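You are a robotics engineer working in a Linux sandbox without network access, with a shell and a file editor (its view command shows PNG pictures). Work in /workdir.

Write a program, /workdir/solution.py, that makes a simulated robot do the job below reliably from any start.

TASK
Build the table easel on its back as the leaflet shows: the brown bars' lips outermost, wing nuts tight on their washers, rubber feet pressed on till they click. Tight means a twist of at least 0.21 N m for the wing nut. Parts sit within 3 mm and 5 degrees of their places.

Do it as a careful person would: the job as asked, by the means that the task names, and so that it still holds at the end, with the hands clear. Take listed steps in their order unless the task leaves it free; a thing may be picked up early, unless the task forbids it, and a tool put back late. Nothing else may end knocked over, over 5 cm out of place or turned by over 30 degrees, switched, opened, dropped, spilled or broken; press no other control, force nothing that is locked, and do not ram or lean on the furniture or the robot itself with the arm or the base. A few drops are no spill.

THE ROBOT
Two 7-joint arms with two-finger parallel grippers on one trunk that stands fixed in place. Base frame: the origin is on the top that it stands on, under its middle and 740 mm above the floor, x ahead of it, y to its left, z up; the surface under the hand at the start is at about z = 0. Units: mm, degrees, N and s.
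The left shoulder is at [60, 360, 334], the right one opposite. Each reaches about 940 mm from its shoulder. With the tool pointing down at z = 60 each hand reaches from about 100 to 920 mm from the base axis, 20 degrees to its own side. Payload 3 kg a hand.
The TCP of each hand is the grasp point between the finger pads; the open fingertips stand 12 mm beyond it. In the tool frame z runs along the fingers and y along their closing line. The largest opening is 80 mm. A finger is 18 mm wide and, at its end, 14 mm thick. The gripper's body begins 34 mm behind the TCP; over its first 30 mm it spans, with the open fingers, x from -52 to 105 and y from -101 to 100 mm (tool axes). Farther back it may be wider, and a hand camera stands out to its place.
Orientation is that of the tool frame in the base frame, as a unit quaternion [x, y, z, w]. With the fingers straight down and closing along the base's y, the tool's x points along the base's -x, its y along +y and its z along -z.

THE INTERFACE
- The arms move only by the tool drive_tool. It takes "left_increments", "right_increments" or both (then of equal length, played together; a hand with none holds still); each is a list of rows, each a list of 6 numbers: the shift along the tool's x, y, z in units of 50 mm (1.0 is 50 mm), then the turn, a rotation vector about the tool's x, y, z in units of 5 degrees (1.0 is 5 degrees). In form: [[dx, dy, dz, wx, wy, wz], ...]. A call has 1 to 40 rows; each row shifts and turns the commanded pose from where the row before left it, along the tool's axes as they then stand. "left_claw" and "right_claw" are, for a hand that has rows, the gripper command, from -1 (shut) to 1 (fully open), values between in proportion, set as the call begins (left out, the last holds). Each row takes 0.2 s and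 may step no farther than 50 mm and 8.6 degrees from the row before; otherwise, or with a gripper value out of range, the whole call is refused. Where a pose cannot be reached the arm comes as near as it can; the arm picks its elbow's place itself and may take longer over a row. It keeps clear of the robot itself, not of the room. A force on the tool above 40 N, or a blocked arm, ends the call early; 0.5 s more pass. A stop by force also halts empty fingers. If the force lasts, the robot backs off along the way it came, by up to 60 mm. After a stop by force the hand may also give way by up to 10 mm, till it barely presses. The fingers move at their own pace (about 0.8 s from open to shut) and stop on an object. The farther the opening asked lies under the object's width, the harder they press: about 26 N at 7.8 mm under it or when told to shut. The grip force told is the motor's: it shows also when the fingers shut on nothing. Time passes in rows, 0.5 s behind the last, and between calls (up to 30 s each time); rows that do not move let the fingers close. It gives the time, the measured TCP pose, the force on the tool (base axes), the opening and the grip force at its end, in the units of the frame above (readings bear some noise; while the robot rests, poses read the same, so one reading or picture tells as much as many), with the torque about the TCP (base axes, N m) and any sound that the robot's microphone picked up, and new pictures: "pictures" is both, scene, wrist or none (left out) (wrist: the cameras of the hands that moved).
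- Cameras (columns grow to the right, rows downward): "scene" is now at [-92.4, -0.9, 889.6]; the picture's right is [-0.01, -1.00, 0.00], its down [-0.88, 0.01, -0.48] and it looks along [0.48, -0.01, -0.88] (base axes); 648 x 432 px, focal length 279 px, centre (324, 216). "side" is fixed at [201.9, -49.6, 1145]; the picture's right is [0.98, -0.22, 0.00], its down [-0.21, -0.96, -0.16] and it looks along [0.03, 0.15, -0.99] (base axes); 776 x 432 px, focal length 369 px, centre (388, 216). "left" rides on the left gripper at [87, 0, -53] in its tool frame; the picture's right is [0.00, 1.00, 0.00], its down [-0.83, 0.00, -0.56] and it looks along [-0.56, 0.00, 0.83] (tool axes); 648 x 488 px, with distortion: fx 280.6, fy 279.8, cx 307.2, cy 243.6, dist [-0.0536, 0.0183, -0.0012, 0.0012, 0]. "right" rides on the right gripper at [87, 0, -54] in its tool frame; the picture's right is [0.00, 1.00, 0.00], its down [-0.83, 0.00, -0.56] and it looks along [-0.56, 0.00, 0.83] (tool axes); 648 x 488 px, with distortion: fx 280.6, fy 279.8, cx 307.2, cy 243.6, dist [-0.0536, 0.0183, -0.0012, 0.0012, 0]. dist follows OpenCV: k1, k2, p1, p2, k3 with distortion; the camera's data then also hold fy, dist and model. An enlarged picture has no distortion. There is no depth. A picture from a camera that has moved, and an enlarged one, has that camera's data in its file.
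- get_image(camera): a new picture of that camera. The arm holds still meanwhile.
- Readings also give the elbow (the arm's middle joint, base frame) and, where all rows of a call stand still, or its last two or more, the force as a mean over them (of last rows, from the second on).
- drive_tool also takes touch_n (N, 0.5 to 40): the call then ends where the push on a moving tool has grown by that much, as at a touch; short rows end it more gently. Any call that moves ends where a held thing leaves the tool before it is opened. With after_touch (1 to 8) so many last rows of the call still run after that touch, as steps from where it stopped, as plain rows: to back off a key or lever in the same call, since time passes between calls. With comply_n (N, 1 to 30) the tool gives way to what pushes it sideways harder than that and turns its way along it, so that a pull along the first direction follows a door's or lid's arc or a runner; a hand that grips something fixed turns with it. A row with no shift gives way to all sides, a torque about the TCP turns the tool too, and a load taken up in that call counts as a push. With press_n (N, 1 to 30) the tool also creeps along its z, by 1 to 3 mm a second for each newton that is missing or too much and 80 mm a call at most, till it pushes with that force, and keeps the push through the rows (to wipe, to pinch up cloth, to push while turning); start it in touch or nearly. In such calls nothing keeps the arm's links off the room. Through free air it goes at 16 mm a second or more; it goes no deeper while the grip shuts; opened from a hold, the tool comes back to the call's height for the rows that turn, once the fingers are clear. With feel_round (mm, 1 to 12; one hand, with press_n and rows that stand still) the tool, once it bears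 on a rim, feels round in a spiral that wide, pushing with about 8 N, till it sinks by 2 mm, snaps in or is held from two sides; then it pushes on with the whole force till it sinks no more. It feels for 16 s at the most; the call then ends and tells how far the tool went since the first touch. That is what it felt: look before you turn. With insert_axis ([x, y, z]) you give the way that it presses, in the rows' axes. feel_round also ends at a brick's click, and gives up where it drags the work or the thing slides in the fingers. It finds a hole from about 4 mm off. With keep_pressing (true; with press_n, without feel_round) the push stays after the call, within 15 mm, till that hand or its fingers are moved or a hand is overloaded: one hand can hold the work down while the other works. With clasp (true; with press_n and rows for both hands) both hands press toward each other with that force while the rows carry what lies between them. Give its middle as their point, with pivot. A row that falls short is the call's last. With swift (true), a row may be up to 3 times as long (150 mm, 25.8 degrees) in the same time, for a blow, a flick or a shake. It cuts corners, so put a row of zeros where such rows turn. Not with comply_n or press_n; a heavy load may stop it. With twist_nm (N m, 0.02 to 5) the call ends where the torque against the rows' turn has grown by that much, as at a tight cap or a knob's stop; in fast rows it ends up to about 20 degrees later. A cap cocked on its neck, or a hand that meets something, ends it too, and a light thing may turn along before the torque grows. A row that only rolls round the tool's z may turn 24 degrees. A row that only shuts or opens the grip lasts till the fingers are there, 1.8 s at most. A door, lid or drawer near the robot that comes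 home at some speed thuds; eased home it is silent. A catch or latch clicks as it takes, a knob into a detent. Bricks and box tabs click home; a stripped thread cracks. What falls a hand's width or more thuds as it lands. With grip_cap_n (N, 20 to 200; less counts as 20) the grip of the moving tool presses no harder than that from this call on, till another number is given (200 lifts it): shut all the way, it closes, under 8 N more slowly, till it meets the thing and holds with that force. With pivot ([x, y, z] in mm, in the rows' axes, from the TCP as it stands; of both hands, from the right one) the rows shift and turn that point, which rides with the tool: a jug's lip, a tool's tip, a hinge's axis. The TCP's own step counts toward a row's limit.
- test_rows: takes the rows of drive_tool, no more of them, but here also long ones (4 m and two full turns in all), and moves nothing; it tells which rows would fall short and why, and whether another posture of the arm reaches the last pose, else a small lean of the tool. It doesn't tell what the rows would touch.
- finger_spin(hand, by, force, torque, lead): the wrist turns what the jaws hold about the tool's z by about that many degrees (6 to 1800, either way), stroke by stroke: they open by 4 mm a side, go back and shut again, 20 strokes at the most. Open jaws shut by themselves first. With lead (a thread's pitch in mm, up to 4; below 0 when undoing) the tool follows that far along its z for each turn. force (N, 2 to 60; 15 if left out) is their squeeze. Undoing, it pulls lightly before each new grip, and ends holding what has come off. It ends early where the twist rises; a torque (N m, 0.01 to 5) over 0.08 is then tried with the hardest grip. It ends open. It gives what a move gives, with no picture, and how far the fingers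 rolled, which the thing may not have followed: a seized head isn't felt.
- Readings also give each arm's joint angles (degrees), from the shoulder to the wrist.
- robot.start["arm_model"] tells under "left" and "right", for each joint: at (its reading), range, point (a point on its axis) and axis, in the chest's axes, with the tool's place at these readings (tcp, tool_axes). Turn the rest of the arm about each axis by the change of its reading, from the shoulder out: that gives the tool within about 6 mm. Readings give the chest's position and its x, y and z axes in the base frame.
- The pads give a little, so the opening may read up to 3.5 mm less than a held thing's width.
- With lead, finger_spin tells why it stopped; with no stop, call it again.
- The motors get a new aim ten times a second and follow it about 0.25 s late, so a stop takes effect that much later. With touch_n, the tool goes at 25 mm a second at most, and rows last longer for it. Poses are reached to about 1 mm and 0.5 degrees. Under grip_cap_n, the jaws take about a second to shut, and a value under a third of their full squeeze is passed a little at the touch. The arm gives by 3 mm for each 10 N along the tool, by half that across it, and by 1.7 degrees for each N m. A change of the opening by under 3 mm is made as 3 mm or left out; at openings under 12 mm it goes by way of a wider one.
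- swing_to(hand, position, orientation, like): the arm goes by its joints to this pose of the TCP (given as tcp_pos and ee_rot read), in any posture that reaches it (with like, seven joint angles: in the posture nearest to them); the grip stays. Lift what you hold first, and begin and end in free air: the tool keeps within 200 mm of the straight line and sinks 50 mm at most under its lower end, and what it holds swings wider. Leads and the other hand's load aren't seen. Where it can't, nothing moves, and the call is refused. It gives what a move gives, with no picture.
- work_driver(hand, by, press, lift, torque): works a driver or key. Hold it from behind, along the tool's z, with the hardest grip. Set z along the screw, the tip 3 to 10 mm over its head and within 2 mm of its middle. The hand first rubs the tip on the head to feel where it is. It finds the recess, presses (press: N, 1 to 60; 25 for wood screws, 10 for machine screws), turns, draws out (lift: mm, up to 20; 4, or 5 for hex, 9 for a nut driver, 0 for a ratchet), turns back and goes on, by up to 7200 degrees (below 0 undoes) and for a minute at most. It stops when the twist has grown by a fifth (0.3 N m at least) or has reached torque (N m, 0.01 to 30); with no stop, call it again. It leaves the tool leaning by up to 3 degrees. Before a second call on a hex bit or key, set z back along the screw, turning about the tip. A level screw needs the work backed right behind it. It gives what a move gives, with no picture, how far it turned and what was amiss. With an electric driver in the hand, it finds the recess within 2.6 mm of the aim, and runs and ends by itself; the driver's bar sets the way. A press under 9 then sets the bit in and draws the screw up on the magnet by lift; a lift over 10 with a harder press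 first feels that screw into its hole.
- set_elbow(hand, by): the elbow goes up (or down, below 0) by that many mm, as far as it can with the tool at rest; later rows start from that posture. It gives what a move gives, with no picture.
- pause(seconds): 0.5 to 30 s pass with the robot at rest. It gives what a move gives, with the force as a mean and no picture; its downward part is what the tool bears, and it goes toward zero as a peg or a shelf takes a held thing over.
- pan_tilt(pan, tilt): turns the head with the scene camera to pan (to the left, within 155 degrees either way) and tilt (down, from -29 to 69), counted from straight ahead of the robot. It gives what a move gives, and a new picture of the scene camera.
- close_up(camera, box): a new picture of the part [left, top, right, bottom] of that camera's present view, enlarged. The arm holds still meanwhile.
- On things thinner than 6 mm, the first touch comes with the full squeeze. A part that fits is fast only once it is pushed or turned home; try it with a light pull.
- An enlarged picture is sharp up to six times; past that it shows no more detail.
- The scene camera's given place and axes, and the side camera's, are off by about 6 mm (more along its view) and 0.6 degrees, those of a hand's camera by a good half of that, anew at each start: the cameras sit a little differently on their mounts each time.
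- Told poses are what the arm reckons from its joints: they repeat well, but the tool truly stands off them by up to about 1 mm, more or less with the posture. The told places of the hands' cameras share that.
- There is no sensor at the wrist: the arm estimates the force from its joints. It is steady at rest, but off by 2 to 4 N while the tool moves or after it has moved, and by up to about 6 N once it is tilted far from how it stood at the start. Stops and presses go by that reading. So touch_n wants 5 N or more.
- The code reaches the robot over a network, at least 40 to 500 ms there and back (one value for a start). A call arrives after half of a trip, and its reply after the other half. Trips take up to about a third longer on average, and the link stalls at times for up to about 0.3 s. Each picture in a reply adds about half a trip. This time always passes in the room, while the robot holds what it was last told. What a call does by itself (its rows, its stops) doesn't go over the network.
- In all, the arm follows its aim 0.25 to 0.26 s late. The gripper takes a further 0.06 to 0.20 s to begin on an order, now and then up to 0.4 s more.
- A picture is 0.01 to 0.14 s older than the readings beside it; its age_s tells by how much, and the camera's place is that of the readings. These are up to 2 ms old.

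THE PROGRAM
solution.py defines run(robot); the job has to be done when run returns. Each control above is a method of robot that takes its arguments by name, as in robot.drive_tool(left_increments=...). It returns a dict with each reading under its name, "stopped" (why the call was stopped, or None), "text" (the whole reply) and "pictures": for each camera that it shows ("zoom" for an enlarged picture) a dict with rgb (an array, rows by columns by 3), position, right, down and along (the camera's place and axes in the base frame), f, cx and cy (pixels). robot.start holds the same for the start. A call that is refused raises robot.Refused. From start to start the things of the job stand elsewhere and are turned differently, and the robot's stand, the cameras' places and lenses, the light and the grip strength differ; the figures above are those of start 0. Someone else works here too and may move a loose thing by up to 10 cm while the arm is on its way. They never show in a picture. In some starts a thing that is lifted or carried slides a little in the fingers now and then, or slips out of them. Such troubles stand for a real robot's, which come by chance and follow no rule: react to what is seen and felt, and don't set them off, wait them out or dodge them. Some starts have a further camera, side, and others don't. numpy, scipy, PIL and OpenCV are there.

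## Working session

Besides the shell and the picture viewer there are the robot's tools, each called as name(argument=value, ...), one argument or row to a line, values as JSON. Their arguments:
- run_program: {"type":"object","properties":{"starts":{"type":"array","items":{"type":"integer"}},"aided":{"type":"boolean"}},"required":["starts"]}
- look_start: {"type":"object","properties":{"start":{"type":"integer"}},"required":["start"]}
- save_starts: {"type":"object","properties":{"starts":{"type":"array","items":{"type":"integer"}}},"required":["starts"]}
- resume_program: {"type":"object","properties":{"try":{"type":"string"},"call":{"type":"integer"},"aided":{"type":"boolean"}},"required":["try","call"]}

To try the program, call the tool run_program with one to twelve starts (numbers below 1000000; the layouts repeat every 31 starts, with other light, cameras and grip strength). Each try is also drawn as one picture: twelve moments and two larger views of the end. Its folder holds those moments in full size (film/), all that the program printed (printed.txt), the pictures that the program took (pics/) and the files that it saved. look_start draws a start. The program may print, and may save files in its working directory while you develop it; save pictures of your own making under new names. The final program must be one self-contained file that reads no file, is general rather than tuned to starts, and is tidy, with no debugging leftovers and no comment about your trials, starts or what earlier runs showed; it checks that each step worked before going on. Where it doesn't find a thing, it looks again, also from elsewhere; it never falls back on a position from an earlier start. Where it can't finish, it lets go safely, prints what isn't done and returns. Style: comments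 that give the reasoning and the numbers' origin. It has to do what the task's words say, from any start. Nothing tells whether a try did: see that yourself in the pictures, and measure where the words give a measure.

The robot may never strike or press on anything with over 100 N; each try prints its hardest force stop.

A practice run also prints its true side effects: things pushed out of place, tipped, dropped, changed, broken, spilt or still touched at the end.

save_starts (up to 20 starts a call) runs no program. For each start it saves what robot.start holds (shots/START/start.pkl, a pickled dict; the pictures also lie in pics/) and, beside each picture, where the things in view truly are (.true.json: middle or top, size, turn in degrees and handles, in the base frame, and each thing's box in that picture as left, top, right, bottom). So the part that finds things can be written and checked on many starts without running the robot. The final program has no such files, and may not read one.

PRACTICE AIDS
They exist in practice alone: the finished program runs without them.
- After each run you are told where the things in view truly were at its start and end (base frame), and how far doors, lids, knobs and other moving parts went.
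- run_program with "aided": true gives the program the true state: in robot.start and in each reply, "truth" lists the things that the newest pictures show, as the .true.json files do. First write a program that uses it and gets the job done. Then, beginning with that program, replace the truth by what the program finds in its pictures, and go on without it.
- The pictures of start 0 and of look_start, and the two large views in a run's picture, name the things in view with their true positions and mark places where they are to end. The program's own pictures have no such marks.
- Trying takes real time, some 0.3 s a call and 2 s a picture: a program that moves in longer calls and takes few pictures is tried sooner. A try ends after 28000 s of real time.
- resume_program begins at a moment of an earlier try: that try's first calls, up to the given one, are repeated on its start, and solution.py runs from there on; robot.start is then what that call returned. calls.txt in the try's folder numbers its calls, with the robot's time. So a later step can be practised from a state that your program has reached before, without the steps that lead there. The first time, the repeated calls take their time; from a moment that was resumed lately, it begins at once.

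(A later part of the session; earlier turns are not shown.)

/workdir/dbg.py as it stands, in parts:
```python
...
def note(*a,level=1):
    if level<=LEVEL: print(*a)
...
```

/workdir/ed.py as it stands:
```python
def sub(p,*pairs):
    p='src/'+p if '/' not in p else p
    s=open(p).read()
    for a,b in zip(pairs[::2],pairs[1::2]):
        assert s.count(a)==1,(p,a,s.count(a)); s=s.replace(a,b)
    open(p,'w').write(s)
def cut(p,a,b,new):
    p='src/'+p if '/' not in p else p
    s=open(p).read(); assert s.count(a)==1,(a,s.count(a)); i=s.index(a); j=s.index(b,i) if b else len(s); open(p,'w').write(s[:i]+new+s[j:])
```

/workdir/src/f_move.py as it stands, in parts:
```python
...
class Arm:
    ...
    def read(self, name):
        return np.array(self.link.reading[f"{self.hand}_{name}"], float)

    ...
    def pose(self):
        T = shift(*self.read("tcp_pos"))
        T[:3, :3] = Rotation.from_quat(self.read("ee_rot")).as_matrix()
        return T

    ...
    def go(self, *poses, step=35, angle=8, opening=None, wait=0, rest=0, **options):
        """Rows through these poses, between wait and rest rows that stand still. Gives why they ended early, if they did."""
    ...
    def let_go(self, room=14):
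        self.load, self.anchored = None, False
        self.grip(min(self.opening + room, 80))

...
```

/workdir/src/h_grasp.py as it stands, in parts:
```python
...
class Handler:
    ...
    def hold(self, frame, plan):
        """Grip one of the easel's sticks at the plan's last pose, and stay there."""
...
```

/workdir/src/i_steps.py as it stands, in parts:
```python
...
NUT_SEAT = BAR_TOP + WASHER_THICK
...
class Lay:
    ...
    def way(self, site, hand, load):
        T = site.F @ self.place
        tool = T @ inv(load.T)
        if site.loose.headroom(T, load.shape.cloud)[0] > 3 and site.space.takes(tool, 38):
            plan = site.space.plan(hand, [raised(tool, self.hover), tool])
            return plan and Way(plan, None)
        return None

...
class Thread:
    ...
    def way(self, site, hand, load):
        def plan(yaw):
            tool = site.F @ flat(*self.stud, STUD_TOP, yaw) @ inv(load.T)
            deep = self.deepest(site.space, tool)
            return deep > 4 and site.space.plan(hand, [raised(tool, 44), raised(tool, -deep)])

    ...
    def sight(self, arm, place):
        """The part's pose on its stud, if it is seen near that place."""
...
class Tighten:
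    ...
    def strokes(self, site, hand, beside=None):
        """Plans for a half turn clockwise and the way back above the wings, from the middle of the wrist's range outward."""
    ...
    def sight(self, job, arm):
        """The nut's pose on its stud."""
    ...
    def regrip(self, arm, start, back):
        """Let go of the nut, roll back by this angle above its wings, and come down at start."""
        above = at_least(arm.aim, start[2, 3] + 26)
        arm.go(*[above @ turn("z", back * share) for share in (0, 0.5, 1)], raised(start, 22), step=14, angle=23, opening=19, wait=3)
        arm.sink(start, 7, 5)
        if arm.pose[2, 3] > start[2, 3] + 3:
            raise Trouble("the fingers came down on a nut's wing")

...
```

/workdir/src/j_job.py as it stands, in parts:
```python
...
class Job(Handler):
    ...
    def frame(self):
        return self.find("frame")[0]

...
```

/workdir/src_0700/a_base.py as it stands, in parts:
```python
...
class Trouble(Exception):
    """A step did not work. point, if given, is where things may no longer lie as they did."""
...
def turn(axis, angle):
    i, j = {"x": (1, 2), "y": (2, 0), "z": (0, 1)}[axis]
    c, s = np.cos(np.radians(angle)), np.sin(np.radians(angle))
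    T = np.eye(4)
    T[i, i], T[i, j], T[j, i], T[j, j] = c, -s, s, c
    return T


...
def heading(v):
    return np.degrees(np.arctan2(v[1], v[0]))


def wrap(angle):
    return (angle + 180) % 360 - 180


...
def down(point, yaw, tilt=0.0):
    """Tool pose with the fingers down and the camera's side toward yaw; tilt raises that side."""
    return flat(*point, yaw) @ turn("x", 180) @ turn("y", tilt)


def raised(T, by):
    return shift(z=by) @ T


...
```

```bash
cd /workdir; cat src/j_job.py src/c_shapes.py; sed -n '/class Tighten/,/^class Press/p' src_0700/i_steps.py
```

```text
# ---------------------------------------------------------------- the job

def label(hand, load):
    """A key that is the same where a part sits alike in the same hand."""
    return hand, None if load is None else (load.T.round(1) + 0.0).tobytes()


def plain_offers(kind):
    """As Job.offers, for a part that has first been set down where it is easily taken."""
    return [list(itertools.product(HANDS, sample_loads(kind)))]


class Job(Handler):
    def __init__(self, robot):
        link = Link(robot)
        super().__init__(link, Bench(link))
        self.done = 0           # how many of the steps are

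    def find(self, kind):
        """The loose parts of a kind, the surest first; if none is known, the whole table is looked over again."""
        if not self.bench.of_kind(kind):
            self.bench.survey()
        parts = self.bench.of_kind(kind)
        if not parts:
            raise Trouble(f"no {kind} is to be seen")
        return [part for part in parts if part.sure] or sorted(parts, key=lambda part: -part.score)

    @property
    def frame(self):
        return self.find("frame")[0]

    def site(self, index=None, F=None, without=()):
        """The room as it will be at a step, with the easel at F."""
        index, F = self.done if index is None else index, self.frame.T if F is None else F
        used_up = {step.kind for step in STEPS[self.done:index + 1]} - {step.kind for step in STEPS[index + 1:]}
        loose = self.bench.space(*without, *[part for part in self.bench.parts if part.kind in used_up | {"frame"}])
        return Site(F, loose, loose.plus(easel(index).at(F)))

    def offers(self, kind):
        """For each loose part of a kind, the plainest ways in which it can sit in a hand, as (hand, load)."""
        step, space, found = next(step for step in STEPS if step.kind == kind), self.bench.space(self.frame), []
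        for part in self.find(kind) if self.bench.of_kind(kind) else ():
            picks = {}
            for pick in self.picks(part, lambda hand, load: step.suits(load) and label(hand, load) not in picks, space):
                picks[label(pick.plan.hand, part.at(pick.grasp.held))] = pick
                if len(picks) == 5:
                    break
            found.append([(pick.plan.hand, part.at(pick.grasp.held)) for pick in picks.values()
                          if pick.cost < min(pick.cost for pick in picks.values()) + 2.5] or plain_offers(kind)[0])
        return found or plain_offers(kind)

    def lasts(self, F, most, limit, offers, quorum):
        """How many of the coming steps, up to most, can be done with the easel at F and no more awkwardly than limit.

        quorum is all or any: with which of the parts that are on offer a step has to be possible.
        """
        def able(hand, load):
            if label(hand, load) not in known:
                way = step.way(site, hand, load)
                known[label(hand, load)] = way and max(plan.cost for plan in way if plan) < limit
            return known[label(hand, load)]

        for count, step in enumerate(STEPS[self.done:self.done + most]):
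            site, known = self.site(self.done + count, F), {}
            if not quorum(any(itertools.starmap(able, offer)) for offer in offers(step.kind)):
                return count
        return most

    def workplaces(self):
        """Free poses for the easel, from the middle of the strip that both arms reach outward."""
        space, shape, yaw_now = self.bench.space(self.frame), easel(self.done), heading(self.frame.T[:, 0])
        outline = np.vstack([shape.cloud[::3] * (1, 1, 0) + step for step in lathe([(12, 0)], sides=4)])
        spots = sorted(itertools.product(range(200, 480, 25), range(-600, 440, 40), range(0, 360, 30)),
                       key=lambda s: abs(s[0] - 305) / 60 + abs(s[1]) / 100 + abs(wrap(s[2] - yaw_now)) / 200)
        # The finished easel must leave room for a hand at each small part that still has to be taken up.
        middle = shift(350)
        finished = Space().plus(easel(len(STEPS)).at(middle), 6)
        tools = [[pick.grasp.tool for pick in itertools.islice(self.picks(part, space=space), 8)]
                 for part in self.bench.parts if part.kind in ("washer", "nut", "foot")]
        for x, y, yaw in spots:
            T = flat(x, y, 0, yaw)
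            if (space.headroom(T, outline)[0] >= 0 and self.bench.on_table(carry(T, outline))
                    and all(any(finished.takes(middle @ inv(T) @ raised(tool, 1), 30) for tool in some) for some in tools if some)):
                yield T

    def make_room(self, stuck):
        """Move the easel, if the work is stuck or cannot go on where it lies, to where the most steps can be done."""
        step, left, now = STEPS[self.done], len(STEPS) - self.done, self.frame.T
        stage = sum(other.stage == step.stage for other in STEPS[self.done:])
        # Before a stage begins all of it should be possible; later the next step will do.
        wanted = stage if STEPS[self.done - 1].stage != step.stage else 1
        offers = lru_cache(None)(self.offers)
        here = self.lasts(now, wanted, 5, offers, all if step.kind == "washer" else any)
        if here == wanted and not stuck:
            return
        least = 0 if stuck else here
        for limit, *terms in ((2.5, offers, all), (4.5, offers, any), (MOST_AWKWARD, offers, any), (MOST_AWKWARD, plain_offers, any)):
            places, best = [], least
            for F in itertools.islice(self.workplaces(), 400):
                count = self.lasts(F, left, limit, *terms) if norm(untwist(inv(now) @ F)) > 25 else 0
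                if count > max(best - 2, least):
                    # It will be set down a few mm off, and that must not matter.
                    for off in (4, -4):
                        count = self.lasts(shift(off, off) @ F, count, limit + 1, *terms)
                    places += [(count, F)] * (count > least)
                    best = max(best, count)
                if best >= min(left, stage + 6) or sum(count >= stage for count, _ in places) > 5:
                    break
            if self.move(self.frame, [F for _, F in sorted(places, key=lambda place: -place[0])]) or here:
                return
        raise Trouble("no place was found for the easel")

    def deliveries(self, step, part):
        """(pick, way) for the picks after which the same hand can do the step."""
        site, ways = self.site(without=[part]), {}

        def way(hand, load):
            if label(hand, load) not in ways:
                ways[label(hand, load)] = step.way(site, hand, load)
            return ways[label(hand, load)]

        return ((pick, way(pick.plan.hand, part.at(pick.grasp.held))) for pick in self.picks(part, way))

    def improve(self, step, part, goal):
        """Bring a part that cannot be used as it lies one move nearer to that. Tells whether it did."""
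        near = (goal + part.middle) / 2 + (80, 0, 0)
        if part.rolled:
            return self.topple(part) or self.move(part, self.free_poses(part, near, [turn("x", roll_of(part.T))]),
                                                  lambda T: self.sweep_plan(part.at(T)))
        if self.move(part, self.free_poses(part, near), lambda T: any(self.deliveries(step, part.at(T)))):
            return True
        # One that lies on its side in a cramped place first has to come out of there as it lies.
        return lean(part.T) > 30 and self.move(part, self.free_poses(part, near, [part.T]), lambda T: any(self.picks(part.at(T))))

    def uncover(self, part):
        """Move a loose neighbour that keeps the hands off a part. Tells whether there was one."""
        for other in sorted(self.bench.parts, key=lambda other: norm(other.middle - part.middle)):
            if (other is not part and other.kind not in ("frame", "board") and other.sure
                    and norm(other.middle - part.middle) < other.shape.radius + part.shape.radius + 60
                    and any(self.picks(part, space=self.bench.space(other), firm=False))):
                spots = self.free_poses(other, other.middle, [other.T] if lean(other.T) > 30 else None)
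                if self.move(other, (T for T in spots if norm(T[:3, 3] - part.middle) > other.shape.radius + part.shape.radius + 90)):
                    return True
        return False

    def fetch(self, step):
        """Take up a part for the step, and give the way to do it. A part that lies badly is first set down better."""
        for _ in range(5):
            goal = carry(self.frame.T, np.mean(next(iter(step.adds.values()))[0][0], 0))
            parts = sorted(self.find(step.kind), key=lambda part: norm(part.middle - goal))
            for part in parts:
                options = list(itertools.islice(self.deliveries(step, part), 4))
                if options:
                    pick, way = min(options, key=lambda o: o[0].cost + o[1].plan.cost + self.whim())
                    note("fetch", step.name, pick.plan.hand, part.middle, "costs %.1f %.1f %.1f" % (pick.grasp.cost, pick.plan.cost, way.plan.cost))  #DBG
                    self.take(pick)
                    return way
            if not any(self.improve(step, part, goal) for part in parts):
                free = self.bench.space(self.frame)
                if any(any(self.picks(part, space=free, firm=firm)) for part in parts for firm in (True, False)):
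                    self.make_room(True)
                elif not any(map(self.uncover, parts)):
                    break
        raise Trouble(f"no {step.kind} could be reached", parts[0].middle)

    def recover(self, trouble):
        """Get both hands up, look again where things may have changed, and set down what the hands carry."""
        for arm in self.arms.values():
            arm.aim, arm.anchored = arm.pose, False
            if arm.load is None and arm.aim[2, 3] < LOW:
                arm.let_go(8)
            with suppress(Trouble):     # as far as it gets will do
                arm.go(at_least(arm.aim, LOW + 14), step=10)
        if trouble.point is not None:
            self.bench.search(trouble.point)
        for arm in self.arms.values():
            if arm.load is not None:
                self.put_aside(arm)

    def do(self, step):
        self.make_room(self.tries == 4)     # a step that has failed so often is tried in another place
        if step.kind:
            way = self.fetch(step)
        else:
            ways = [step.way(self.site(), hand, None) for hand in HANDS]
            way = min(filter(None, ways), key=lambda way: way.plan.cost + way.holder.cost + self.whim(), default=None)
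            if not way:
                raise Trouble("there was no room to turn a nut")
        step.carry_out(self, way)
        self.done += 1
        if step.kind:
            self.bench.kit[step.kind] -= 1
        self.frame.shape = self.bench.shapes["frame"] = easel(self.done)

    def build(self):
        """Do the steps in order. Each gets eight tries; gives the trouble that stopped the work, if one did."""
        trouble = None
        while self.done < len(STEPS) and self.tries < 8:
            try:
                if trouble:
                    self.recover(trouble)
                if self.bench.table is None:
                    self.bench.survey()
                note("STEP", STEPS[self.done].name)  #DBG
                self.do(STEPS[self.done])
                trouble, self.tries = None, 0
            except Trouble as caught:
                note("TROUBLE", caught)  #DBG
                trouble, self.tries = caught, self.tries + 1
        return trouble

    def stand_back(self):
        for action in (lambda: self.recover(Trouble("")), *[lambda a=arm: a.park(self.bench.space()) for arm in self.arms.values()]):
            try:
                action()
            except Trouble as trouble:
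                print(f"While standing back, {trouble}.")


def run(robot):
    job = Job(robot)
    trouble = job.build()
    job.stand_back()
    if trouble:
        print(f"Stopped because {trouble}. Not done:", ", ".join(step.name for step in STEPS[job.done:]))
    else:
        print("The easel is built.")
    note("RESULT", job.done, len(STEPS), trouble)  #DBG

# ---------------------------------------------------------------- the parts
# Sizes are those of the kit, measured in the hand cameras' pictures. Every part has z up and its
# origin on its underside, midway between its holes.

class Shape:
    """A part as convex solids, with points along the edges that a camera can find.

    solids: (corners, ink), with no ink for mere bulk; rings: (pose, radius, ink within), rims that
    face along the pose's z.
    """

    def __init__(self, solids, rings=()):
        self.solids = [np.array(corners, float) for corners, _ in solids]
        self.inks = [ink for _, ink in solids]
        self.colour = self.inks[0]
        self.corners = np.vstack(self.solids)
        self.middle = (self.corners.min(0) + self.corners.max(0)) / 2
        self.radius = norm(self.corners - self.middle).max()
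        self.slender = np.ptp(self.corners[:, 0]) > 4 * np.ptp(self.corners[:, 1])
        self.faces, rows = [], []
        for index, corners in enumerate(self.solids):
            hull = ConvexHull(corners)
            self.faces.append(np.unique(hull.equations.round(5), axis=0))
            normal = hull.equations[:, :3]
            for i, j in [(i, j) for i, near in enumerate(hull.neighbors) for j in near if i < j]:
                if self.inks[index] and normal[i] @ normal[j] < 0.9999:
                    a, b = corners[np.intersect1d(hull.simplices[i], hull.simplices[j])]
                    count = int(min(norm(b - a) / 2, 5) + norm(b - a) / 12 + 0.6)
                    lower, upper = sorted((normal[i], normal[j]), key=lambda face: face[2])
                    rows += [(a + (b - a) * (k + 0.5) / count, (b - a) / norm(b - a), upper, lower,
                              index, self.inks[index]) for k in range(count)]
        for (T, radius, ink), angle in itertools.product(rings, range(0, 360, 15)):
            out, along, up = (T @ turn("z", angle))[:3, :3].T
            rows.append((T[:3, 3] + radius * out, along, up, -out, -1, ink))
        self.point, self.along, self.face_a, self.face_b, self.solid, self.ink = map(np.array, zip(*rows))
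        self.brim = (self.face_a[:, 2] > 0.99) & (abs(self.face_b[:, 2]) < 0.01) & (self.ink == "wood")
        self.cloud = np.vstack([self.point, self.corners])

    def at(self, T):
        return [carry(T, solid) for solid in self.solids]

    def resting(self, T=np.eye(4)):
        """The pose in which the part, turned by T, rests on z = 0 with its middle over the origin."""
        return shift(*-carry(T, self.middle)[:2], -carry(T, self.corners)[:, 2].min()) @ T


def block(x0, x1, y0, y1, z0, z1):
    return list(itertools.product((x0, x1), (y0, y1), (z0, z1)))


def lathe(profile, T=np.eye(4), sides=24):
    """Corners of a round solid about T's z axis; profile lists (radius, height)."""
    angles = np.arange(sides) * 2 * np.pi / sides
    return carry(T, [(r * np.cos(a), r * np.sin(a), z) for r, z in profile for a in angles])


FRAME_TOP, PLY = 14.0, 12.0                 # thickness of the frame, and of the sticks and bars
STUD_TOP, DOWEL_TOP = 50.0, 22.0
BAR_TOP = FRAME_TOP + 2 * PLY
DOWELS = np.array([(-87.5, 0), (87.5, 0)])  # the frame's x runs from the long cross bar to the short one
STUDS = np.array([(-87.5, 75), (-87.5, -75), (87.5, 37), (87.5, -37)])
LEG_SPAN = norm(STUDS[2] - STUDS[0])
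PEG_ROOT, PEG_TIP = -LEG_SPAN / 2 - 55, -LEG_SPAN / 2 - 69
WASHER_THICK, NUT_BOSS, FOOT_LONG = 1.6, 8.0, 20.0
BOARD_TOP, PERCH_TOP = 9.0, 17.0
PERCHES = np.array([(x, -48, PERCH_TOP) for x in (-78, -26, 26, 78)])       # where the washers lie on the board
STUD_PROFILE = [(3, 39), (3, STUD_TOP - 1.3), (2, STUD_TOP)]


def drilled(solids, span):
    return Shape(solids, [(shift(side * span / 2, 0, PLY), 3.55, "hole") for side in (1, -1)])


def lipped(half, span, lip_half, lip_top):
    """A brown bar; its pale lip stands along the edge at +y."""
    return drilled([(block(-half, half, -12, 12, 0, PLY), "wood"),
                    (block(-lip_half, lip_half, 4, 12, PLY, lip_top), "pale")], span)


def wing(side):
    outline = [(5, 1.6), (11, 4), (16.1, 10.3), (15.2, 16), (13.6, 17.7), (9.2, 17.7), (4.7, 8)]
    return [(side * x, y, z) for x, z in outline for y in (-1.5, 1.5)]


SHAPES = {
    "frame": Shape(
        [(block(-99.5, -75.5, -90, 90, 0, FRAME_TOP), "wood"), (block(75.5, 99.5, -52, 52, 0, FRAME_TOP), "wood"),
         (block(-75.5, 75.5, -11, 11, 0, FRAME_TOP), "wood")]
        + [(lathe([(3, FRAME_TOP), (3, DOWEL_TOP)], shift(*d), 12), "hole") for d in DOWELS]
        + [(lathe(STUD_PROFILE, shift(*s), 12), "steel") for s in STUDS]),
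    "mast": drilled([(block(-102.5, 162.5, -10, 10, 0, PLY) + block(177.5, 177.5, -5, 5, 0, PLY)[:4], "wood")], 175),
    "leg": drilled([(block(PEG_ROOT, LEG_SPAN / 2 + 18, -9, 9, 0, PLY), "wood"),
                    (lathe([(5, PEG_TIP), (5, PEG_ROOT)], shift(z=PLY / 2) @ turn("y", 90), 16), "wood")], LEG_SPAN),
    "ledge": lipped(92, 150, 45, 32),
    "bar": lipped(54, 74, 12, 24),
    # A washer's flank mirrors what it lies on, so only its top face shows.
    "washer": Shape([(lathe([(9, WASHER_THICK - 0.05), (9, WASHER_THICK)]), "grey"), (lathe([(4, 0), (4, 1)], sides=4), None)],
                    [(shift(z=WASHER_THICK), 3.3, "rim")]),
    "nut": Shape([(lathe([(6.9, 0), (5.6, NUT_BOSS)]), "brass"), (wing(1), "brass"), (wing(-1), "brass")],
                 [(shift(z=NUT_BOSS), 3.15, "rim")]),
    "foot": Shape([(lathe([(8, 0), (9, FOOT_LONG - 2), (7.7, FOOT_LONG)]), "black")]),     # its mouth is at z = 0
    "board": Shape([(block(-100, 100, -70, 70, 0, BOARD_TOP), "board")]
                   + [(block(x - 5, x + 5, y - 13, y + 13, BOARD_TOP, z), None) for x, y, z in PERCHES]),
    "stud": Shape([(lathe(STUD_PROFILE, sides=16), "steel")], [(shift(z=STUD_TOP), 2, "rim")]),
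}
STICKS = ("mast", "leg", "ledge", "bar")
WOOD = ("frame",) + STICKS
KIT = {"frame": 1, "board": 1, "mast": 1, "leg": 2, "ledge": 1, "bar": 1, "washer": 4, "nut": 4, "foot": 2}
# The ways in which a loose part can lie, the plain one first.
RESTS = {**dict.fromkeys(("frame", "board", "washer"), [np.eye(4)]),
         **dict.fromkeys(("mast", "leg"), [np.eye(4), turn("x", 90)]),
         "ledge": [turn("x", roll) for roll in (0, -90, 90, 129)], "bar": [turn("x", roll) for roll in (0, -90, 90, 143)],
         "nut": [np.eye(4), turn("x", 114), turn("y", 47)],
         "foot": [np.eye(4), turn("y", 87), turn("y", 180)]}
TENT = np.array(block(0, 193, -210, 210, 0, 0)[::2] + [(130, y, 265) for y in (-210, 210)])    # a leaflet, stood up


def hand_solids(opening):
    """The pads, the fingers' shanks and the hand's body in the tool frame, a little oversize."""
    solids = [block(-20, 20, -102, 102, -100, -33)]
    for side in (1, -1):
        inner = opening / 2 - 0.4
        pad = block(-9.6, 9.6, inner, inner + 15, -7.5, 12.5)
        shank = block(-9.6, 9.6, inner + 6, inner + 15.5, -7, -6) + block(-11.5, 11.5, inner + 10, inner + 27, -36, -22)
        solids += [np.array(pad) * (1, side, 1), np.array(shank) * (1, side, 1)]
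    return [np.array(solid, float) for solid in solids]

class Tighten:
    """Run a nut down by half turns and tighten it, while the other hand holds the far end of the easel."""
    kind = None
    GRIP = 14           # the TCP over the nut's underside: the pads have the boss, and the wings between them

    def __init__(self, nut):
        self.name, self.stage, self.nut, self.stud = f"tightening {nut.name}", nut.stage, nut, nut.stud
        self.spots = [shift(150, 0, FRAME_TOP)] if self.stud[0] < 0 else [leg @ shift(-126) for leg in LEGS]
        self.adds = {nut.name: [(lathe([(16.5, NUT_SEAT), (16.5, NUT_SEAT + 18)], shift(*self.stud), 12), None)]}
        self.bottom = NUT_START

    def strokes(self, site, hand, beside=None):
        """Plans for a half turn clockwise and the way back above the wings, from the middle of the wrist's range outward."""
        point = carry(site.F, (*self.stud, NUT_SEAT + self.GRIP))
        middle = heading(point - SHOULDER[hand]) + 180 + ZERO[hand][6]
        for yaw in middle + 90 + np.array([0, 30, -30, 55, -55]):
            poses = [down(point, yaw - turned) for turned in (0, 90, 180)]
            back = [raised(T, 36) for T in poses[::-1]]
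            if site.loose.headroom(between(*poses[:2], 9, 15) + between(*poses[1:], 9, 15), hand_points(20)).min() > 0:
                plan = site.space.plan(hand, [back[-1], *poses, *back], 2, beside)
                if plan:
                    yield plan

    def way(self, site, hand, _):
        for plan in itertools.islice(self.strokes(site, hand), 3):
            holder = holder_for(site, plan, self.spots)
            if holder:
                return Way(plan, holder)
        return None

    def sight(self, job, arm):
        """The nut's pose on its stud."""
        for _ in range(2):
            T = self.nut.sight(arm, job.frame.T @ flat(*self.stud, self.bottom, self.nut.yaw))
            if T is not None:
                return T
            job.bench.locate(arm, job.frame)
        raise Trouble(f"the {self.nut.name} was not made out on its stud")

    def stroke(self, arm, start, angle):
        """Grip the nut from above start, turn it by up to angle and let go. Tells whether it was tight."""
        arm.sink(start, 7, 5)
        if arm.pose[2, 3] > start[2, 3] + 3:
            raise Trouble("the fingers came down on a nut's wing")
        arm.grip(0)
        slack = arm.opening
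        # Aiming 1.5 mm deeper presses with 4 N and follows the thread.
        pressed = raised(arm.aim, -1.5)
        stopped = arm.go(*[pressed @ turn("z", angle * share) for share in (0, 0.5, 1)], angle=23, twist_nm=0.5)
        # On a seated nut the pads slip round the boss till the wings wedge them apart: by 1.2 mm at 0.5 N m.
        wedged, loaded = arm.opening - slack, arm.read("wrist_torque")[2]
        arm.grip(max(18, arm.opening + 4))
        torque = abs(loaded - arm.read("wrist_torque")[2])
        note("stroke", round(angle), stopped, "slack %.1f wedged %.1f torque %.2f z %.1f" % (slack, wedged, torque, arm.pose[2, 3]))  #DBG
        return (wedged > 0.8 or stopped is not None) and torque > 0.35

    def carry_out(self, job, way):
        holder = job.hold(job.frame, way.holder)
        arm = holder.other
        plan = max(self.strokes(job.site(), arm.hand, holder.q), default=None,
                   key=lambda plan: min(arms_apart(arm.hand, plan.path, holder.q), 90) / 25 - plan.cost)
        if not plan:
            raise Trouble("there was no room to turn a nut")
        arm.travel(job.bench.space(), plan)
        arm.grip(18)
        first, nut = heading(plan.poses[0][:, 0]), self.sight(job, arm)
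        turned = (first - heading(nut[:, 0]) + 10) % 180 - 10       # where in the stroke the wings now stand
        for _ in range(22):
            start = down((*nut[:2, 3], self.bottom + self.GRIP), first - turned)
            back = wrap(heading(arm.aim[:, 0]) - first + 90) - 90 + turned
            above = at_least(arm.aim, start[2, 3] + 30)
            arm.go(*[above @ turn("z", back * share) for share in (0, 0, 0.5, 1)], step=15, angle=23)
            arm.go(raised(start, 26))
            tight = self.stroke(arm, start, 180 - turned)
            self.nut.yaw = heading(arm.pose[:, 0]) - heading(job.frame.T[:, 0])
            self.bottom = max(self.bottom - (180 - turned) / 360, NUT_SEAT)     # the pitch is 1 mm
            turned = (first - heading(arm.pose[:, 0]) + 10) % 180 - 10
            if tight:
                break
        arm.go(raised(arm.aim, 36), step=15)
        seated = self.sight(job, arm)[2, 3] < NUT_SEAT + 3
        holder.let_go()
        holder.go(raised(holder.aim, 56), step=20)
        if not (tight and seated):
            raise Trouble(f"the {self.nut.name} did not come tight on its washer")


class Press:
```

```bash
cd /workdir; cat ed.py; cat > /tmp/e1.py <<'EOF'
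from ed import *
cut('i_steps.py', '''        first, nut = heading(plan.poses[0][:, 0]), self.sight(job, arm)
        wings, stops''', '''class Press:''', '''        tight = self.run_down(job, arm, heading(plan.poses[0][:, 0]))
        arm.go(raised(arm.aim, 36), step=15, opening=19, wait=3)
        seated = self.sight(job, arm)[2, 3] < NUT_SEAT + 3
        holder.let_go()
        holder.go(raised(holder.aim, 56), step=20)
        if not (tight and seated):
            raise Trouble(f"the {self.nut.name} did not come tight on its washer")


''')
sub('i_steps.py', '''    def carry_out(self, job, way):
        holder = job.hold(job.frame, way.holder)
        arm = holder.other
''', '''    def run_down(self, job, arm, first):
        """Turn the nut by strokes that begin at the heading first. Tells whether it came tight."""
        def rolled():
            return wrap(first - heading(arm.aim[:, 0]) - 90) + 90

        nut, stops = self.sight(job, arm), 0
        wings = first - heading(nut[:, 0])
        # From its start the nut has 6 mm to go at a pitch of 1 mm, which makes twelve strokes.
        for _ in range(24):
            if not stops or wings > 160:
                wings = (wings + 20) % 180 - 20     # the wings are alike, so either will do
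                self.regrip(arm, down((*nut[:2, 3], self.bottom + self.GRIP), first - wings), wings - rolled())
                pressed = raised(arm.aim, -1.5)     # that presses with 4 N, and follows the thread
            else:
                pressed = arm.aim
            angle = max(180 - wings, 35)
            stopped = arm.go(*[pressed @ turn("z", angle * share) for share in (0, 0.5, 1)],
                             angle=23, opening=0, wait=2, twist_nm=0.5)
            note("stroke", round(wings), round(rolled()), stopped, "opening %.1f torque %.2f z %.1f" % (arm.opening, arm.read("wrist_torque")[2], arm.pose[2, 3]))  #DBG
            self.bottom = max(self.bottom - (rolled() - wings) / 360, NUT_SEAT)
            self.nut.yaw, wings = heading(arm.aim[:, 0]) - heading(job.frame.T[:, 0]), rolled()
            # The told torque strays by 0.2 N m, so 0.5 N m, three times running, is safely over the 0.21 N m asked for.
            stops = stops + 1 if stopped else 0
            if stops == 3:
                return True
        return False

    def carry_out(self, job, way):
        holder = job.hold(job.frame, way.holder)
        arm = holder.other
''')
EOF
python /tmp/e1.py; sed -n '/def regrip/,/^class Press/p' src/i_steps.py; grep -n "stroke" runs/029_start124/log.txt | tail -20
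```

```text
def sub(p,*pairs):
    p='src/'+p if '/' not in p else p
    s=open(p).read()
    for a,b in zip(pairs[::2],pairs[1::2]):
        assert s.count(a)==1,(p,a,s.count(a)); s=s.replace(a,b)
    open(p,'w').write(s)
def cut(p,a,b,new):
    p='src/'+p if '/' not in p else p
    s=open(p).read(); assert s.count(a)==1,(a,s.count(a)); i=s.index(a); j=s.index(b,i) if b else len(s); open(p,'w').write(s[:i]+new+s[j:])
    def regrip(self, arm, start, back):
        """Let go of the nut, roll back by this angle above its wings, and come down at start."""
        above = at_least(arm.aim, start[2, 3] + 26)
        arm.go(*[above @ turn("z", back * share) for share in (0, 0.5, 1)], raised(start, 22), step=14, angle=23, opening=19, wait=3)
        arm.sink(start, 7, 5)
        if arm.pose[2, 3] > start[2, 3] + 3:
            raise Trouble("the fingers came down on a nut's wing")

    def run_down(self, job, arm, first):
        """Turn the nut by strokes that begin at the heading first. Tells whether it came tight."""
        def rolled():
            return wrap(first - heading(arm.aim[:, 0]) - 90) + 90

        nut, stops = self.sight(job, arm), 0
        wings = first - heading(nut[:, 0])
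        # From its start the nut has 6 mm to go at a pitch of 1 mm, which makes twelve strokes.
        for _ in range(24):
            if not stops or wings > 160:
                wings = (wings + 20) % 180 - 20     # the wings are alike, so either will do
                self.regrip(arm, down((*nut[:2, 3], self.bottom + self.GRIP), first - wings), wings - rolled())
                pressed = raised(arm.aim, -1.5)     # that presses with 4 N, and follows the thread
            else:
                pressed = arm.aim
            angle = max(180 - wings, 35)
            stopped = arm.go(*[pressed @ turn("z", angle * share) for share in (0, 0.5, 1)],
                             angle=23, opening=0, wait=2, twist_nm=0.5)
            note("stroke", round(wings), round(rolled()), stopped, "opening %.1f torque %.2f z %.1f" % (arm.opening, arm.read("wrist_torque")[2], arm.pose[2, 3]))  #DBG
            self.bottom = max(self.bottom - (rolled() - wings) / 360, NUT_SEAT)
            self.nut.yaw, wings = heading(arm.aim[:, 0]) - heading(job.frame.T[:, 0]), rolled()
            # The told torque strays by 0.2 N m, so 0.5 N m, three times running, is safely over the 0.21 N m asked for.
            stops = stops + 1 if stopped else 0
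            if stops == 3:
                return True
        return False

    def carry_out(self, job, way):
        holder = job.hold(job.frame, way.holder)
        arm = holder.other
        plan = max(self.strokes(job.site(), arm.hand, holder.q), default=None,
                   key=lambda plan: min(arms_apart(arm.hand, plan.path, holder.q), 90) / 25 - plan.cost)
        if not plan:
            raise Trouble("there was no room to turn a nut")
        arm.travel(job.bench.space(), plan)
        arm.grip(19)
        tight = self.run_down(job, arm, heading(plan.poses[0][:, 0]))
        arm.go(raised(arm.aim, 36), step=15, opening=19, wait=3)
        seated = self.sight(job, arm)[2, 3] < NUT_SEAT + 3
        holder.let_go()
        holder.go(raised(holder.aim, 56), step=20)
        if not (tight and seated):
            raise Trouble(f"the {self.nut.name} did not come tight on its washer")


class Press:
274:992 1639 stroke 180 None slack 11.8 wedged 0.0 torque 0.03 z 56.7
275:998 1650 stroke 180 None slack 11.6 wedged 0.0 torque 0.05 z 56.1
276:1004 1661 stroke 180 None slack 11.2 wedged 0.0 torque 0.03 z 57.0
277:1010 1672 stroke 180 None slack 11.6 wedged 0.0 torque 0.06 z 55.9
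278:1016 1682 stroke 180 None slack 11.4 wedged -0.2 torque 0.02 z 55.7
279:1022 1693 stroke 179 None slack 11.4 wedged 0.0 torque 0.04 z 54.2
280:1028 1704 stroke 180 stopped in row 8 (left hand): the torque grew by the amount asked; the commanded pose is now the measured one slack 11.6 wedged -1.0 torque 0.04 z 55.6
281:1034 1713 stroke 50 stopped in row 4 (left hand): the torque grew by the amount asked; the commanded pose is now the measured one slack 11.2 wedged -0.2 torque 0.01 z 54.2
282:1040 1721 stroke 40 stopped in row 3 (left hand): the torque grew by the amount asked; the commanded pose is now the measured one slack 11.2 wedged 0.0 torque 0.01 z 53.8
283:1046 1729 stroke 27 stopped in row 3 (left hand): the torque grew by the amount asked; the commanded pose is now the measured one slack 11.2 wedged -0.2 torque 0.00 z 53.5
284:1052 1738 stroke 17 stopped in row 3 (left hand): the torque grew by the amount asked; the commanded pose is now the measured one slack 11.0 wedged 0.0 torque 0.06 z 53.9
285:1058 1746 stroke 13 stopped in row 3 (left hand): the torque grew by the amount asked; the commanded pose is now the measured one slack 11.0 wedged 0.2 torque 0.19 z 53.7
286:1064 1755 stroke 189 stopped in row 3 (left hand): the torque grew by the amount asked; the commanded pose is now the measured one slack 11.4 wedged -0.2 torque 0.01 z 54.1
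287:1070 1763 stroke 186 stopped in row 3 (left hand): the torque grew by the amount asked; the commanded pose is now the measured one slack 11.2 wedged -0.2 torque 0.03 z 53.5
288:1076 1771 stroke 175 stopped in row 3 (left hand): the torque grew by the amount asked; the commanded pose is now the measured one slack 11.0 wedged 0.0 torque 0.10 z 53.9
289:1082 1778 stroke 165 stopped in row 3 (left hand): the torque grew by the amount asked; the commanded pose is now the measured one slack 11.2 wedged 0.0 torque 0.17 z 53.3
296:1109 1815 stroke 29 stopped in row 3 (left hand): the torque grew by the amount asked; the commanded pose is now the measured one slack 11.6 wedged -0.6 torque 0.25 z 54.7
297:1115 1824 stroke 183 stopped in row 3 (left hand): the torque grew by the amount asked; the commanded pose is now the measured one slack 11.4 wedged -0.4 torque 0.16 z 53.7
298:1121 1832 stroke 180 stopped in row 3 (left hand): the torque grew by the amount asked; the commanded pose is now the measured one slack 11.2 wedged 0.0 torque 0.28 z 53.2
299:1127 1840 stroke 172 stopped in row 3 (left hand): the torque grew by the amount asked; the commanded pose is now the measured one slack 11.4 wedged -0.2 torque 0.55 z 53.8
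```

```bash
cd /workdir; cat dry.py; cat ex/log.py; ls runs | tr '\n' ' ' | tail -c 1500
```

```text
import dbg,sys,lay,traceback
from dbg import *
EV=[]
def nt(*a,level=1):
    if a[0] in('fetch','move','TROUBLE'): EV.append(a)
dbg.note=nt
class Fake:
    class Refused(Exception): pass
    def __init__(s):
        s.q={h:parked_posture(h) for h in HANDS}; s.o={h:80. for h in HANDS}; s.start=s.reply(); s.start['pictures']={h:None for h in HANDS}; s.n=dict(rows=0,swing=0)
    def reply(s,text=''):
        r=dict(stopped=None,text=text)
        for h in HANDS:
            T=link_frames(h,s.q[h])[0,7]; r.update({h+'_tcp_pos':T[:3,3],h+'_ee_rot':Rotation.from_matrix(T[:3,:3]).as_quat(),h+'_joint angles':(s.q[h]-ZERO[h])*SIGN[h],h+'_opening':s.o[h]})
        return r
    def pause(s,**k): return s.reply()
    def drive_tool(s,**k):
        h='left' if 'left_increments' in k else 'right'; T=link_frames(h,s.q[h])[0,7]; P=[]
        for r in k[h+'_increments']: T=T@twist(np.array(r)*(50,50,50,5,5,5)); P.append(T)
        p=glide(h,s.q[h],P+[T,T]); s.n['rows']+=len(P)
        if h+'_claw' in k: s.o[h]=max((k[h+'_claw']+1)*40,15)
        if ((p[-1]<RANGE[:,0])|(p[-1]>RANGE[:,1])).any():
            EV.append(('TROUBLE','limit %s %s'%(s.q[h].round(),p[-2].round()))); q=s.q[h]
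            for B in P:
                Q=solve_arm(h,B)
                if not len(Q) or abs(Q-q).max(1).min()>40: s.q[h]=q; return s.reply('out of reach')
                q=Q[abs(Q-q).max(1).argmin()]
            p=[q]
        s.q[h]=p[-1]; return s.reply()
    def swing_to(s,hand,like,**k): s.q[hand]=np.array(like)*SIGN[hand]+ZERO[hand]; s.n['swing']+=1; return s.reply()
Bench.locate=lambda *a: None
Bench.search=lambda *a: None
def close_on(self,arm,tool,width): arm.go(tool); arm.grip(0)
Handler.close_on=close_on
def simple(self,job,way):
    arm=job.arms[way.plan.hand]
    if isinstance(self,Tighten):
        h=job.hold(job.frame,way.holder); plan=next(iter(self.strokes(job.site(),arm.hand,h.q)),None)
        if not plan: raise Trouble('no room to turn')
        arm.travel(job.bench.space(),plan); arm.go(*plan.poses[1:]); h.let_go(); h.rise(56); EV.append(('fetch','T',arm.hand,0,'%.1f %.1f'%(plan.cost,way.holder.cost))); return
    arm.travel(job.bench.space(),way.plan)
    if way.holder: arm.anchored=True; h=job.hold(job.frame,way.holder)
    arm.go(*way.plan.poses[1:]); arm.let_go(); arm.rise(55)
    if way.holder: h.let_go(); h.rise(56)
for c in (Lay,Thread,Tighten,Press): c.carry_out=simple
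def surveyed(i):
    for f in sorted(glob.glob('runs/*/views.pkl'),reverse=True):
        if int(f.split('start')[1].split('/')[0])%31==i and int(f[5:8])>=28:
            e=pickle.load(open(f,'rb'))['extra']
            if e:
                H=e['heights']; old=int(f[5:8])<34
                if old: H=H*(1-footprint(ROBOT_FEET,12)); e['tall'][0]=e['tall'][0]+(0,0,0,15)
                return [Part(k,SHAPES[k],T,sc) for k,T,sc in e['parts']],Space(H.repeat(4,0).repeat(4,1),e['tall']).plus(ROBOT_FEET),e['table'].repeat(4,0).repeat(4,1)
def setup(i):
    r=Fake(); job=Job(r); s=surveyed(i)
    job.bench.parts,job.bench.room,job.bench.table=s or (*scene(i),np.ones(MAP_SIZE,np.uint8)); job.bench.survey=lambda: None
    return r,job
def scene(i):
    tr=lay.truth(i); parts=[]; tall=[np.array([(-1,0,0,710.)])]
    for t in tr:
        k=t['name'].split()[-1]; c=np.array(t['centre']); yaw=t['yaw']
        if k=='leaflet': tall.append(ConvexHull(carry(flat(*c[:2],0,yaw+90 if np.cos(np.radians(yaw+90))>0 else yaw-90)@shift(-96.5),TENT)).equations)
        if k not in KIND: continue
        r=np.eye(4)
        if k=='nut' and t['tilt']>30: r=RESTS[k][1 if t['tilt']>80 else 2]
        if k=='foot' and t['tilt']>30: r=RESTS[k][1]
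        if k=='leg': yaw-=0
        z={'washer':17,'board':0}.get(k,9 if k in('nut','foot') and c[2]>15 else 0)
        parts.append(Part(k,SHAPES[k],flat(*c[:2],z,yaw+180*(k=='ledge'))@SHAPES[k].resting(r)))
    W=[p for p in parts if p.kind=='washer']; parts=[p for p in parts if p.kind!='board']
    if len(W)<4: W=[Part('washer',SHAPES['washer'],flat(242,y,17,90)) for y in(-92,-144,-196,-248)]; parts=[p for p in parts if p.kind!='washer']+W; EV.append(('madeup',))
    m=np.mean([w.T[:3,3] for w in W],0); parts.append(Part('board',SHAPES['board'],flat(*m[:2],0,heading(W[0].T[:,0])+180)@shift(0,48)))
    for k,n in(('nut',4),('foot',2)):
        for j in range(n-sum(p.kind==k for p in parts)): parts.append(Part(k,SHAPES[k],flat(420+40*j,m[1]-200-50*(k=='nut'),0))); EV.append(('madeup',))
    if len(tall)==1: tall.append(ConvexHull(carry(flat(485,max([m[1]+250]+[p.middle[1]+270 for p in parts if p.middle[0]>440 and p.kind in('nut','bar','foot','ledge') and p.middle[1]<m[1]+250])),TENT)).equations)
    my=[p for p in parts if p.kind=='mast'][0].middle[1]
    room=Space(None,tall).plus([np.array(block(215,320,my+45,my+200,0,22))]+[lathe([(75,0),(75,60)],shift(45,y)) for y in(360,-360)])
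    return parts,room
if __name__=='__main__':
  for i in map(int,sys.argv[1:]):
    EV.clear(); t0=time.time(); r,job=setup(i)
    try: tr=job.build(); job.stand_back()
    except Exception: tr=' '.join(traceback.format_exc().splitlines()[-3:])
    print(i,'done',job.done,tr,'cpu %.0f'%(time.time()-t0),r.n,' '.join({'fetch':lambda a:a[2][0]+('' if max(map(float,a[4].replace("costs","").split()[-2:]))<4 else "!"),'move':lambda a:'[%s %s %d,%d,%d]'%(a[1],a[2][0],*a[3][:2],a[4]),'TROUBLE':lambda a:'<%s>'%a[1],'madeup':lambda a:'?'}[a[0]](a) for a in EV),flush=True)

import pickle,time,traceback
np.set_printoptions(precision=2,suppress=True,linewidth=200)
LOG=open('log.txt','w'); VIEWS=[]; STATE=dict(n=0,t=0,truth=[],level=1)
def note(*a,level=1):
    if level<=STATE['level']: print('%d %.0f'%(STATE['n'],STATE['t']),*a,file=LOG,flush=True)
def tag(view,name,**k):
    VIEWS.append(dict(name=name,n=view.n,tool=view.tool,T=view.T,opening=view.opening,mat=view.mat,f=view.f,centre=view.centre,hiders=list(view.hiders),known=view.known,blob=view.blob,**k))
_init=View.__init__
def _new(self,*a): _init(self,*a); self.n=STATE['n']
View.__init__=_new
class Spy:
    def __init__(s,r): s.r=r; s.start=r.start; s.Refused=r.Refused; s.f=open('spy.txt','w'); STATE['truth']+=r.start.get('truth',[])
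    def __getattr__(s,name):
        def f(**k):
            short={a:('%dx'%len(b) if 'increments' in a else np.round(b,2).tolist() if isinstance(b,(list,float)) else b) for a,b in k.items()}
            try: r=getattr(s.r,name)(**k)
            except s.r.Refused as e:
                STATE['n']+=1; print(STATE['n'],name,short,'REFUSED',e,file=s.f,flush=True); raise
            STATE['n']+=1; STATE['t']=r.get('t',STATE['t']); STATE['truth']+=r.get('truth',[])
            h=[h for h in HANDS if any(h in str(x) for x in list(k)+[k.get('hand'),k.get('camera')])]
            extra=[l for l in r['text'].split('\n') if not l.startswith(('left_','right_','t:','chest','head pan'))]
            print(STATE['n'],'%.1f'%STATE['t'],name,short,*['| %s p%s F%s M%s o%s q%s'%(x[0],r.get(x+'_tcp_pos'),r.get(x+'_force'),r.get(x+'_wrist_torque'),r.get(x+'_opening'),np.round(r.get(x+'_joint angles',[])).astype(int).tolist()) for x in h],' / '.join(extra)[:400] if name!='close_up' else '',file=s.f,flush=True)
            return r
        return f
_sv=Bench.survey
def _survey(self):
    _sv(self)
    if 'extra' not in STATE: STATE['extra']=dict(parts=[(p.kind,p.T.copy(),p.score) for p in self.parts],heights=self.room.heights[::4,::4].copy(),tall=self.room.tall,table=self.table[::4,::4].copy())
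Bench.survey=_survey
_run=globals().get('run')
def run(robot):
    t=time.process_time()
    try: (globals().get('main') or _run)(Spy(robot))
    except Exception: note(traceback.format_exc())
    note('END cpu %.0f'%(time.process_time()-t))
    pickle.dump(dict(views=VIEWS,truth=STATE['truth'],extra=STATE.get('extra')),open('views.pkl','wb')); print('\n'*3000)
003_start0 004_start0 005_start11 005_start15 005_start25 005_start5 006_start0 007_start0 008_start0 009_start0 010_start0 011_start0 012_start0 013_start0 014_start0 015_start0 016_start0 017_start0 018_start0 019_start0 020_start0 021_start0 022_start0 022_start31 023_start0 023_start1 023_start10 023_start11 023_start2 023_start3 023_start4 023_start5 023_start6 023_start7 023_start8 023_start9 024_start11 024_start14 024_start15 024_start16 024_start28 024_start5 024_start7 024_start8 025_start5 026_start38 026_start39 026_start42 026_start46 026_start52 026_start59 027_start124 028_start124 028_start130 029_start124 029_start125 029_start128 029_start129 029_start131 029_start132 029_start133 029_start136 029_start138 029_start145 029_start149 029_start152 030_start129 031_start126 031_start127 031_start134 031_start135 031_start137 031_start139 031_start140 031_start141 031_start142 031_start143 031_start144 031_start146 032_start155 032_start156 032_start159 032_start160 032_start161 032_start162 032_start163 032_start164 032_start167 032_start169 032_start176 032_start178 033_start179 033_start180 033_start181 033_start182 033_start183 033_start184 033_start185 
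```

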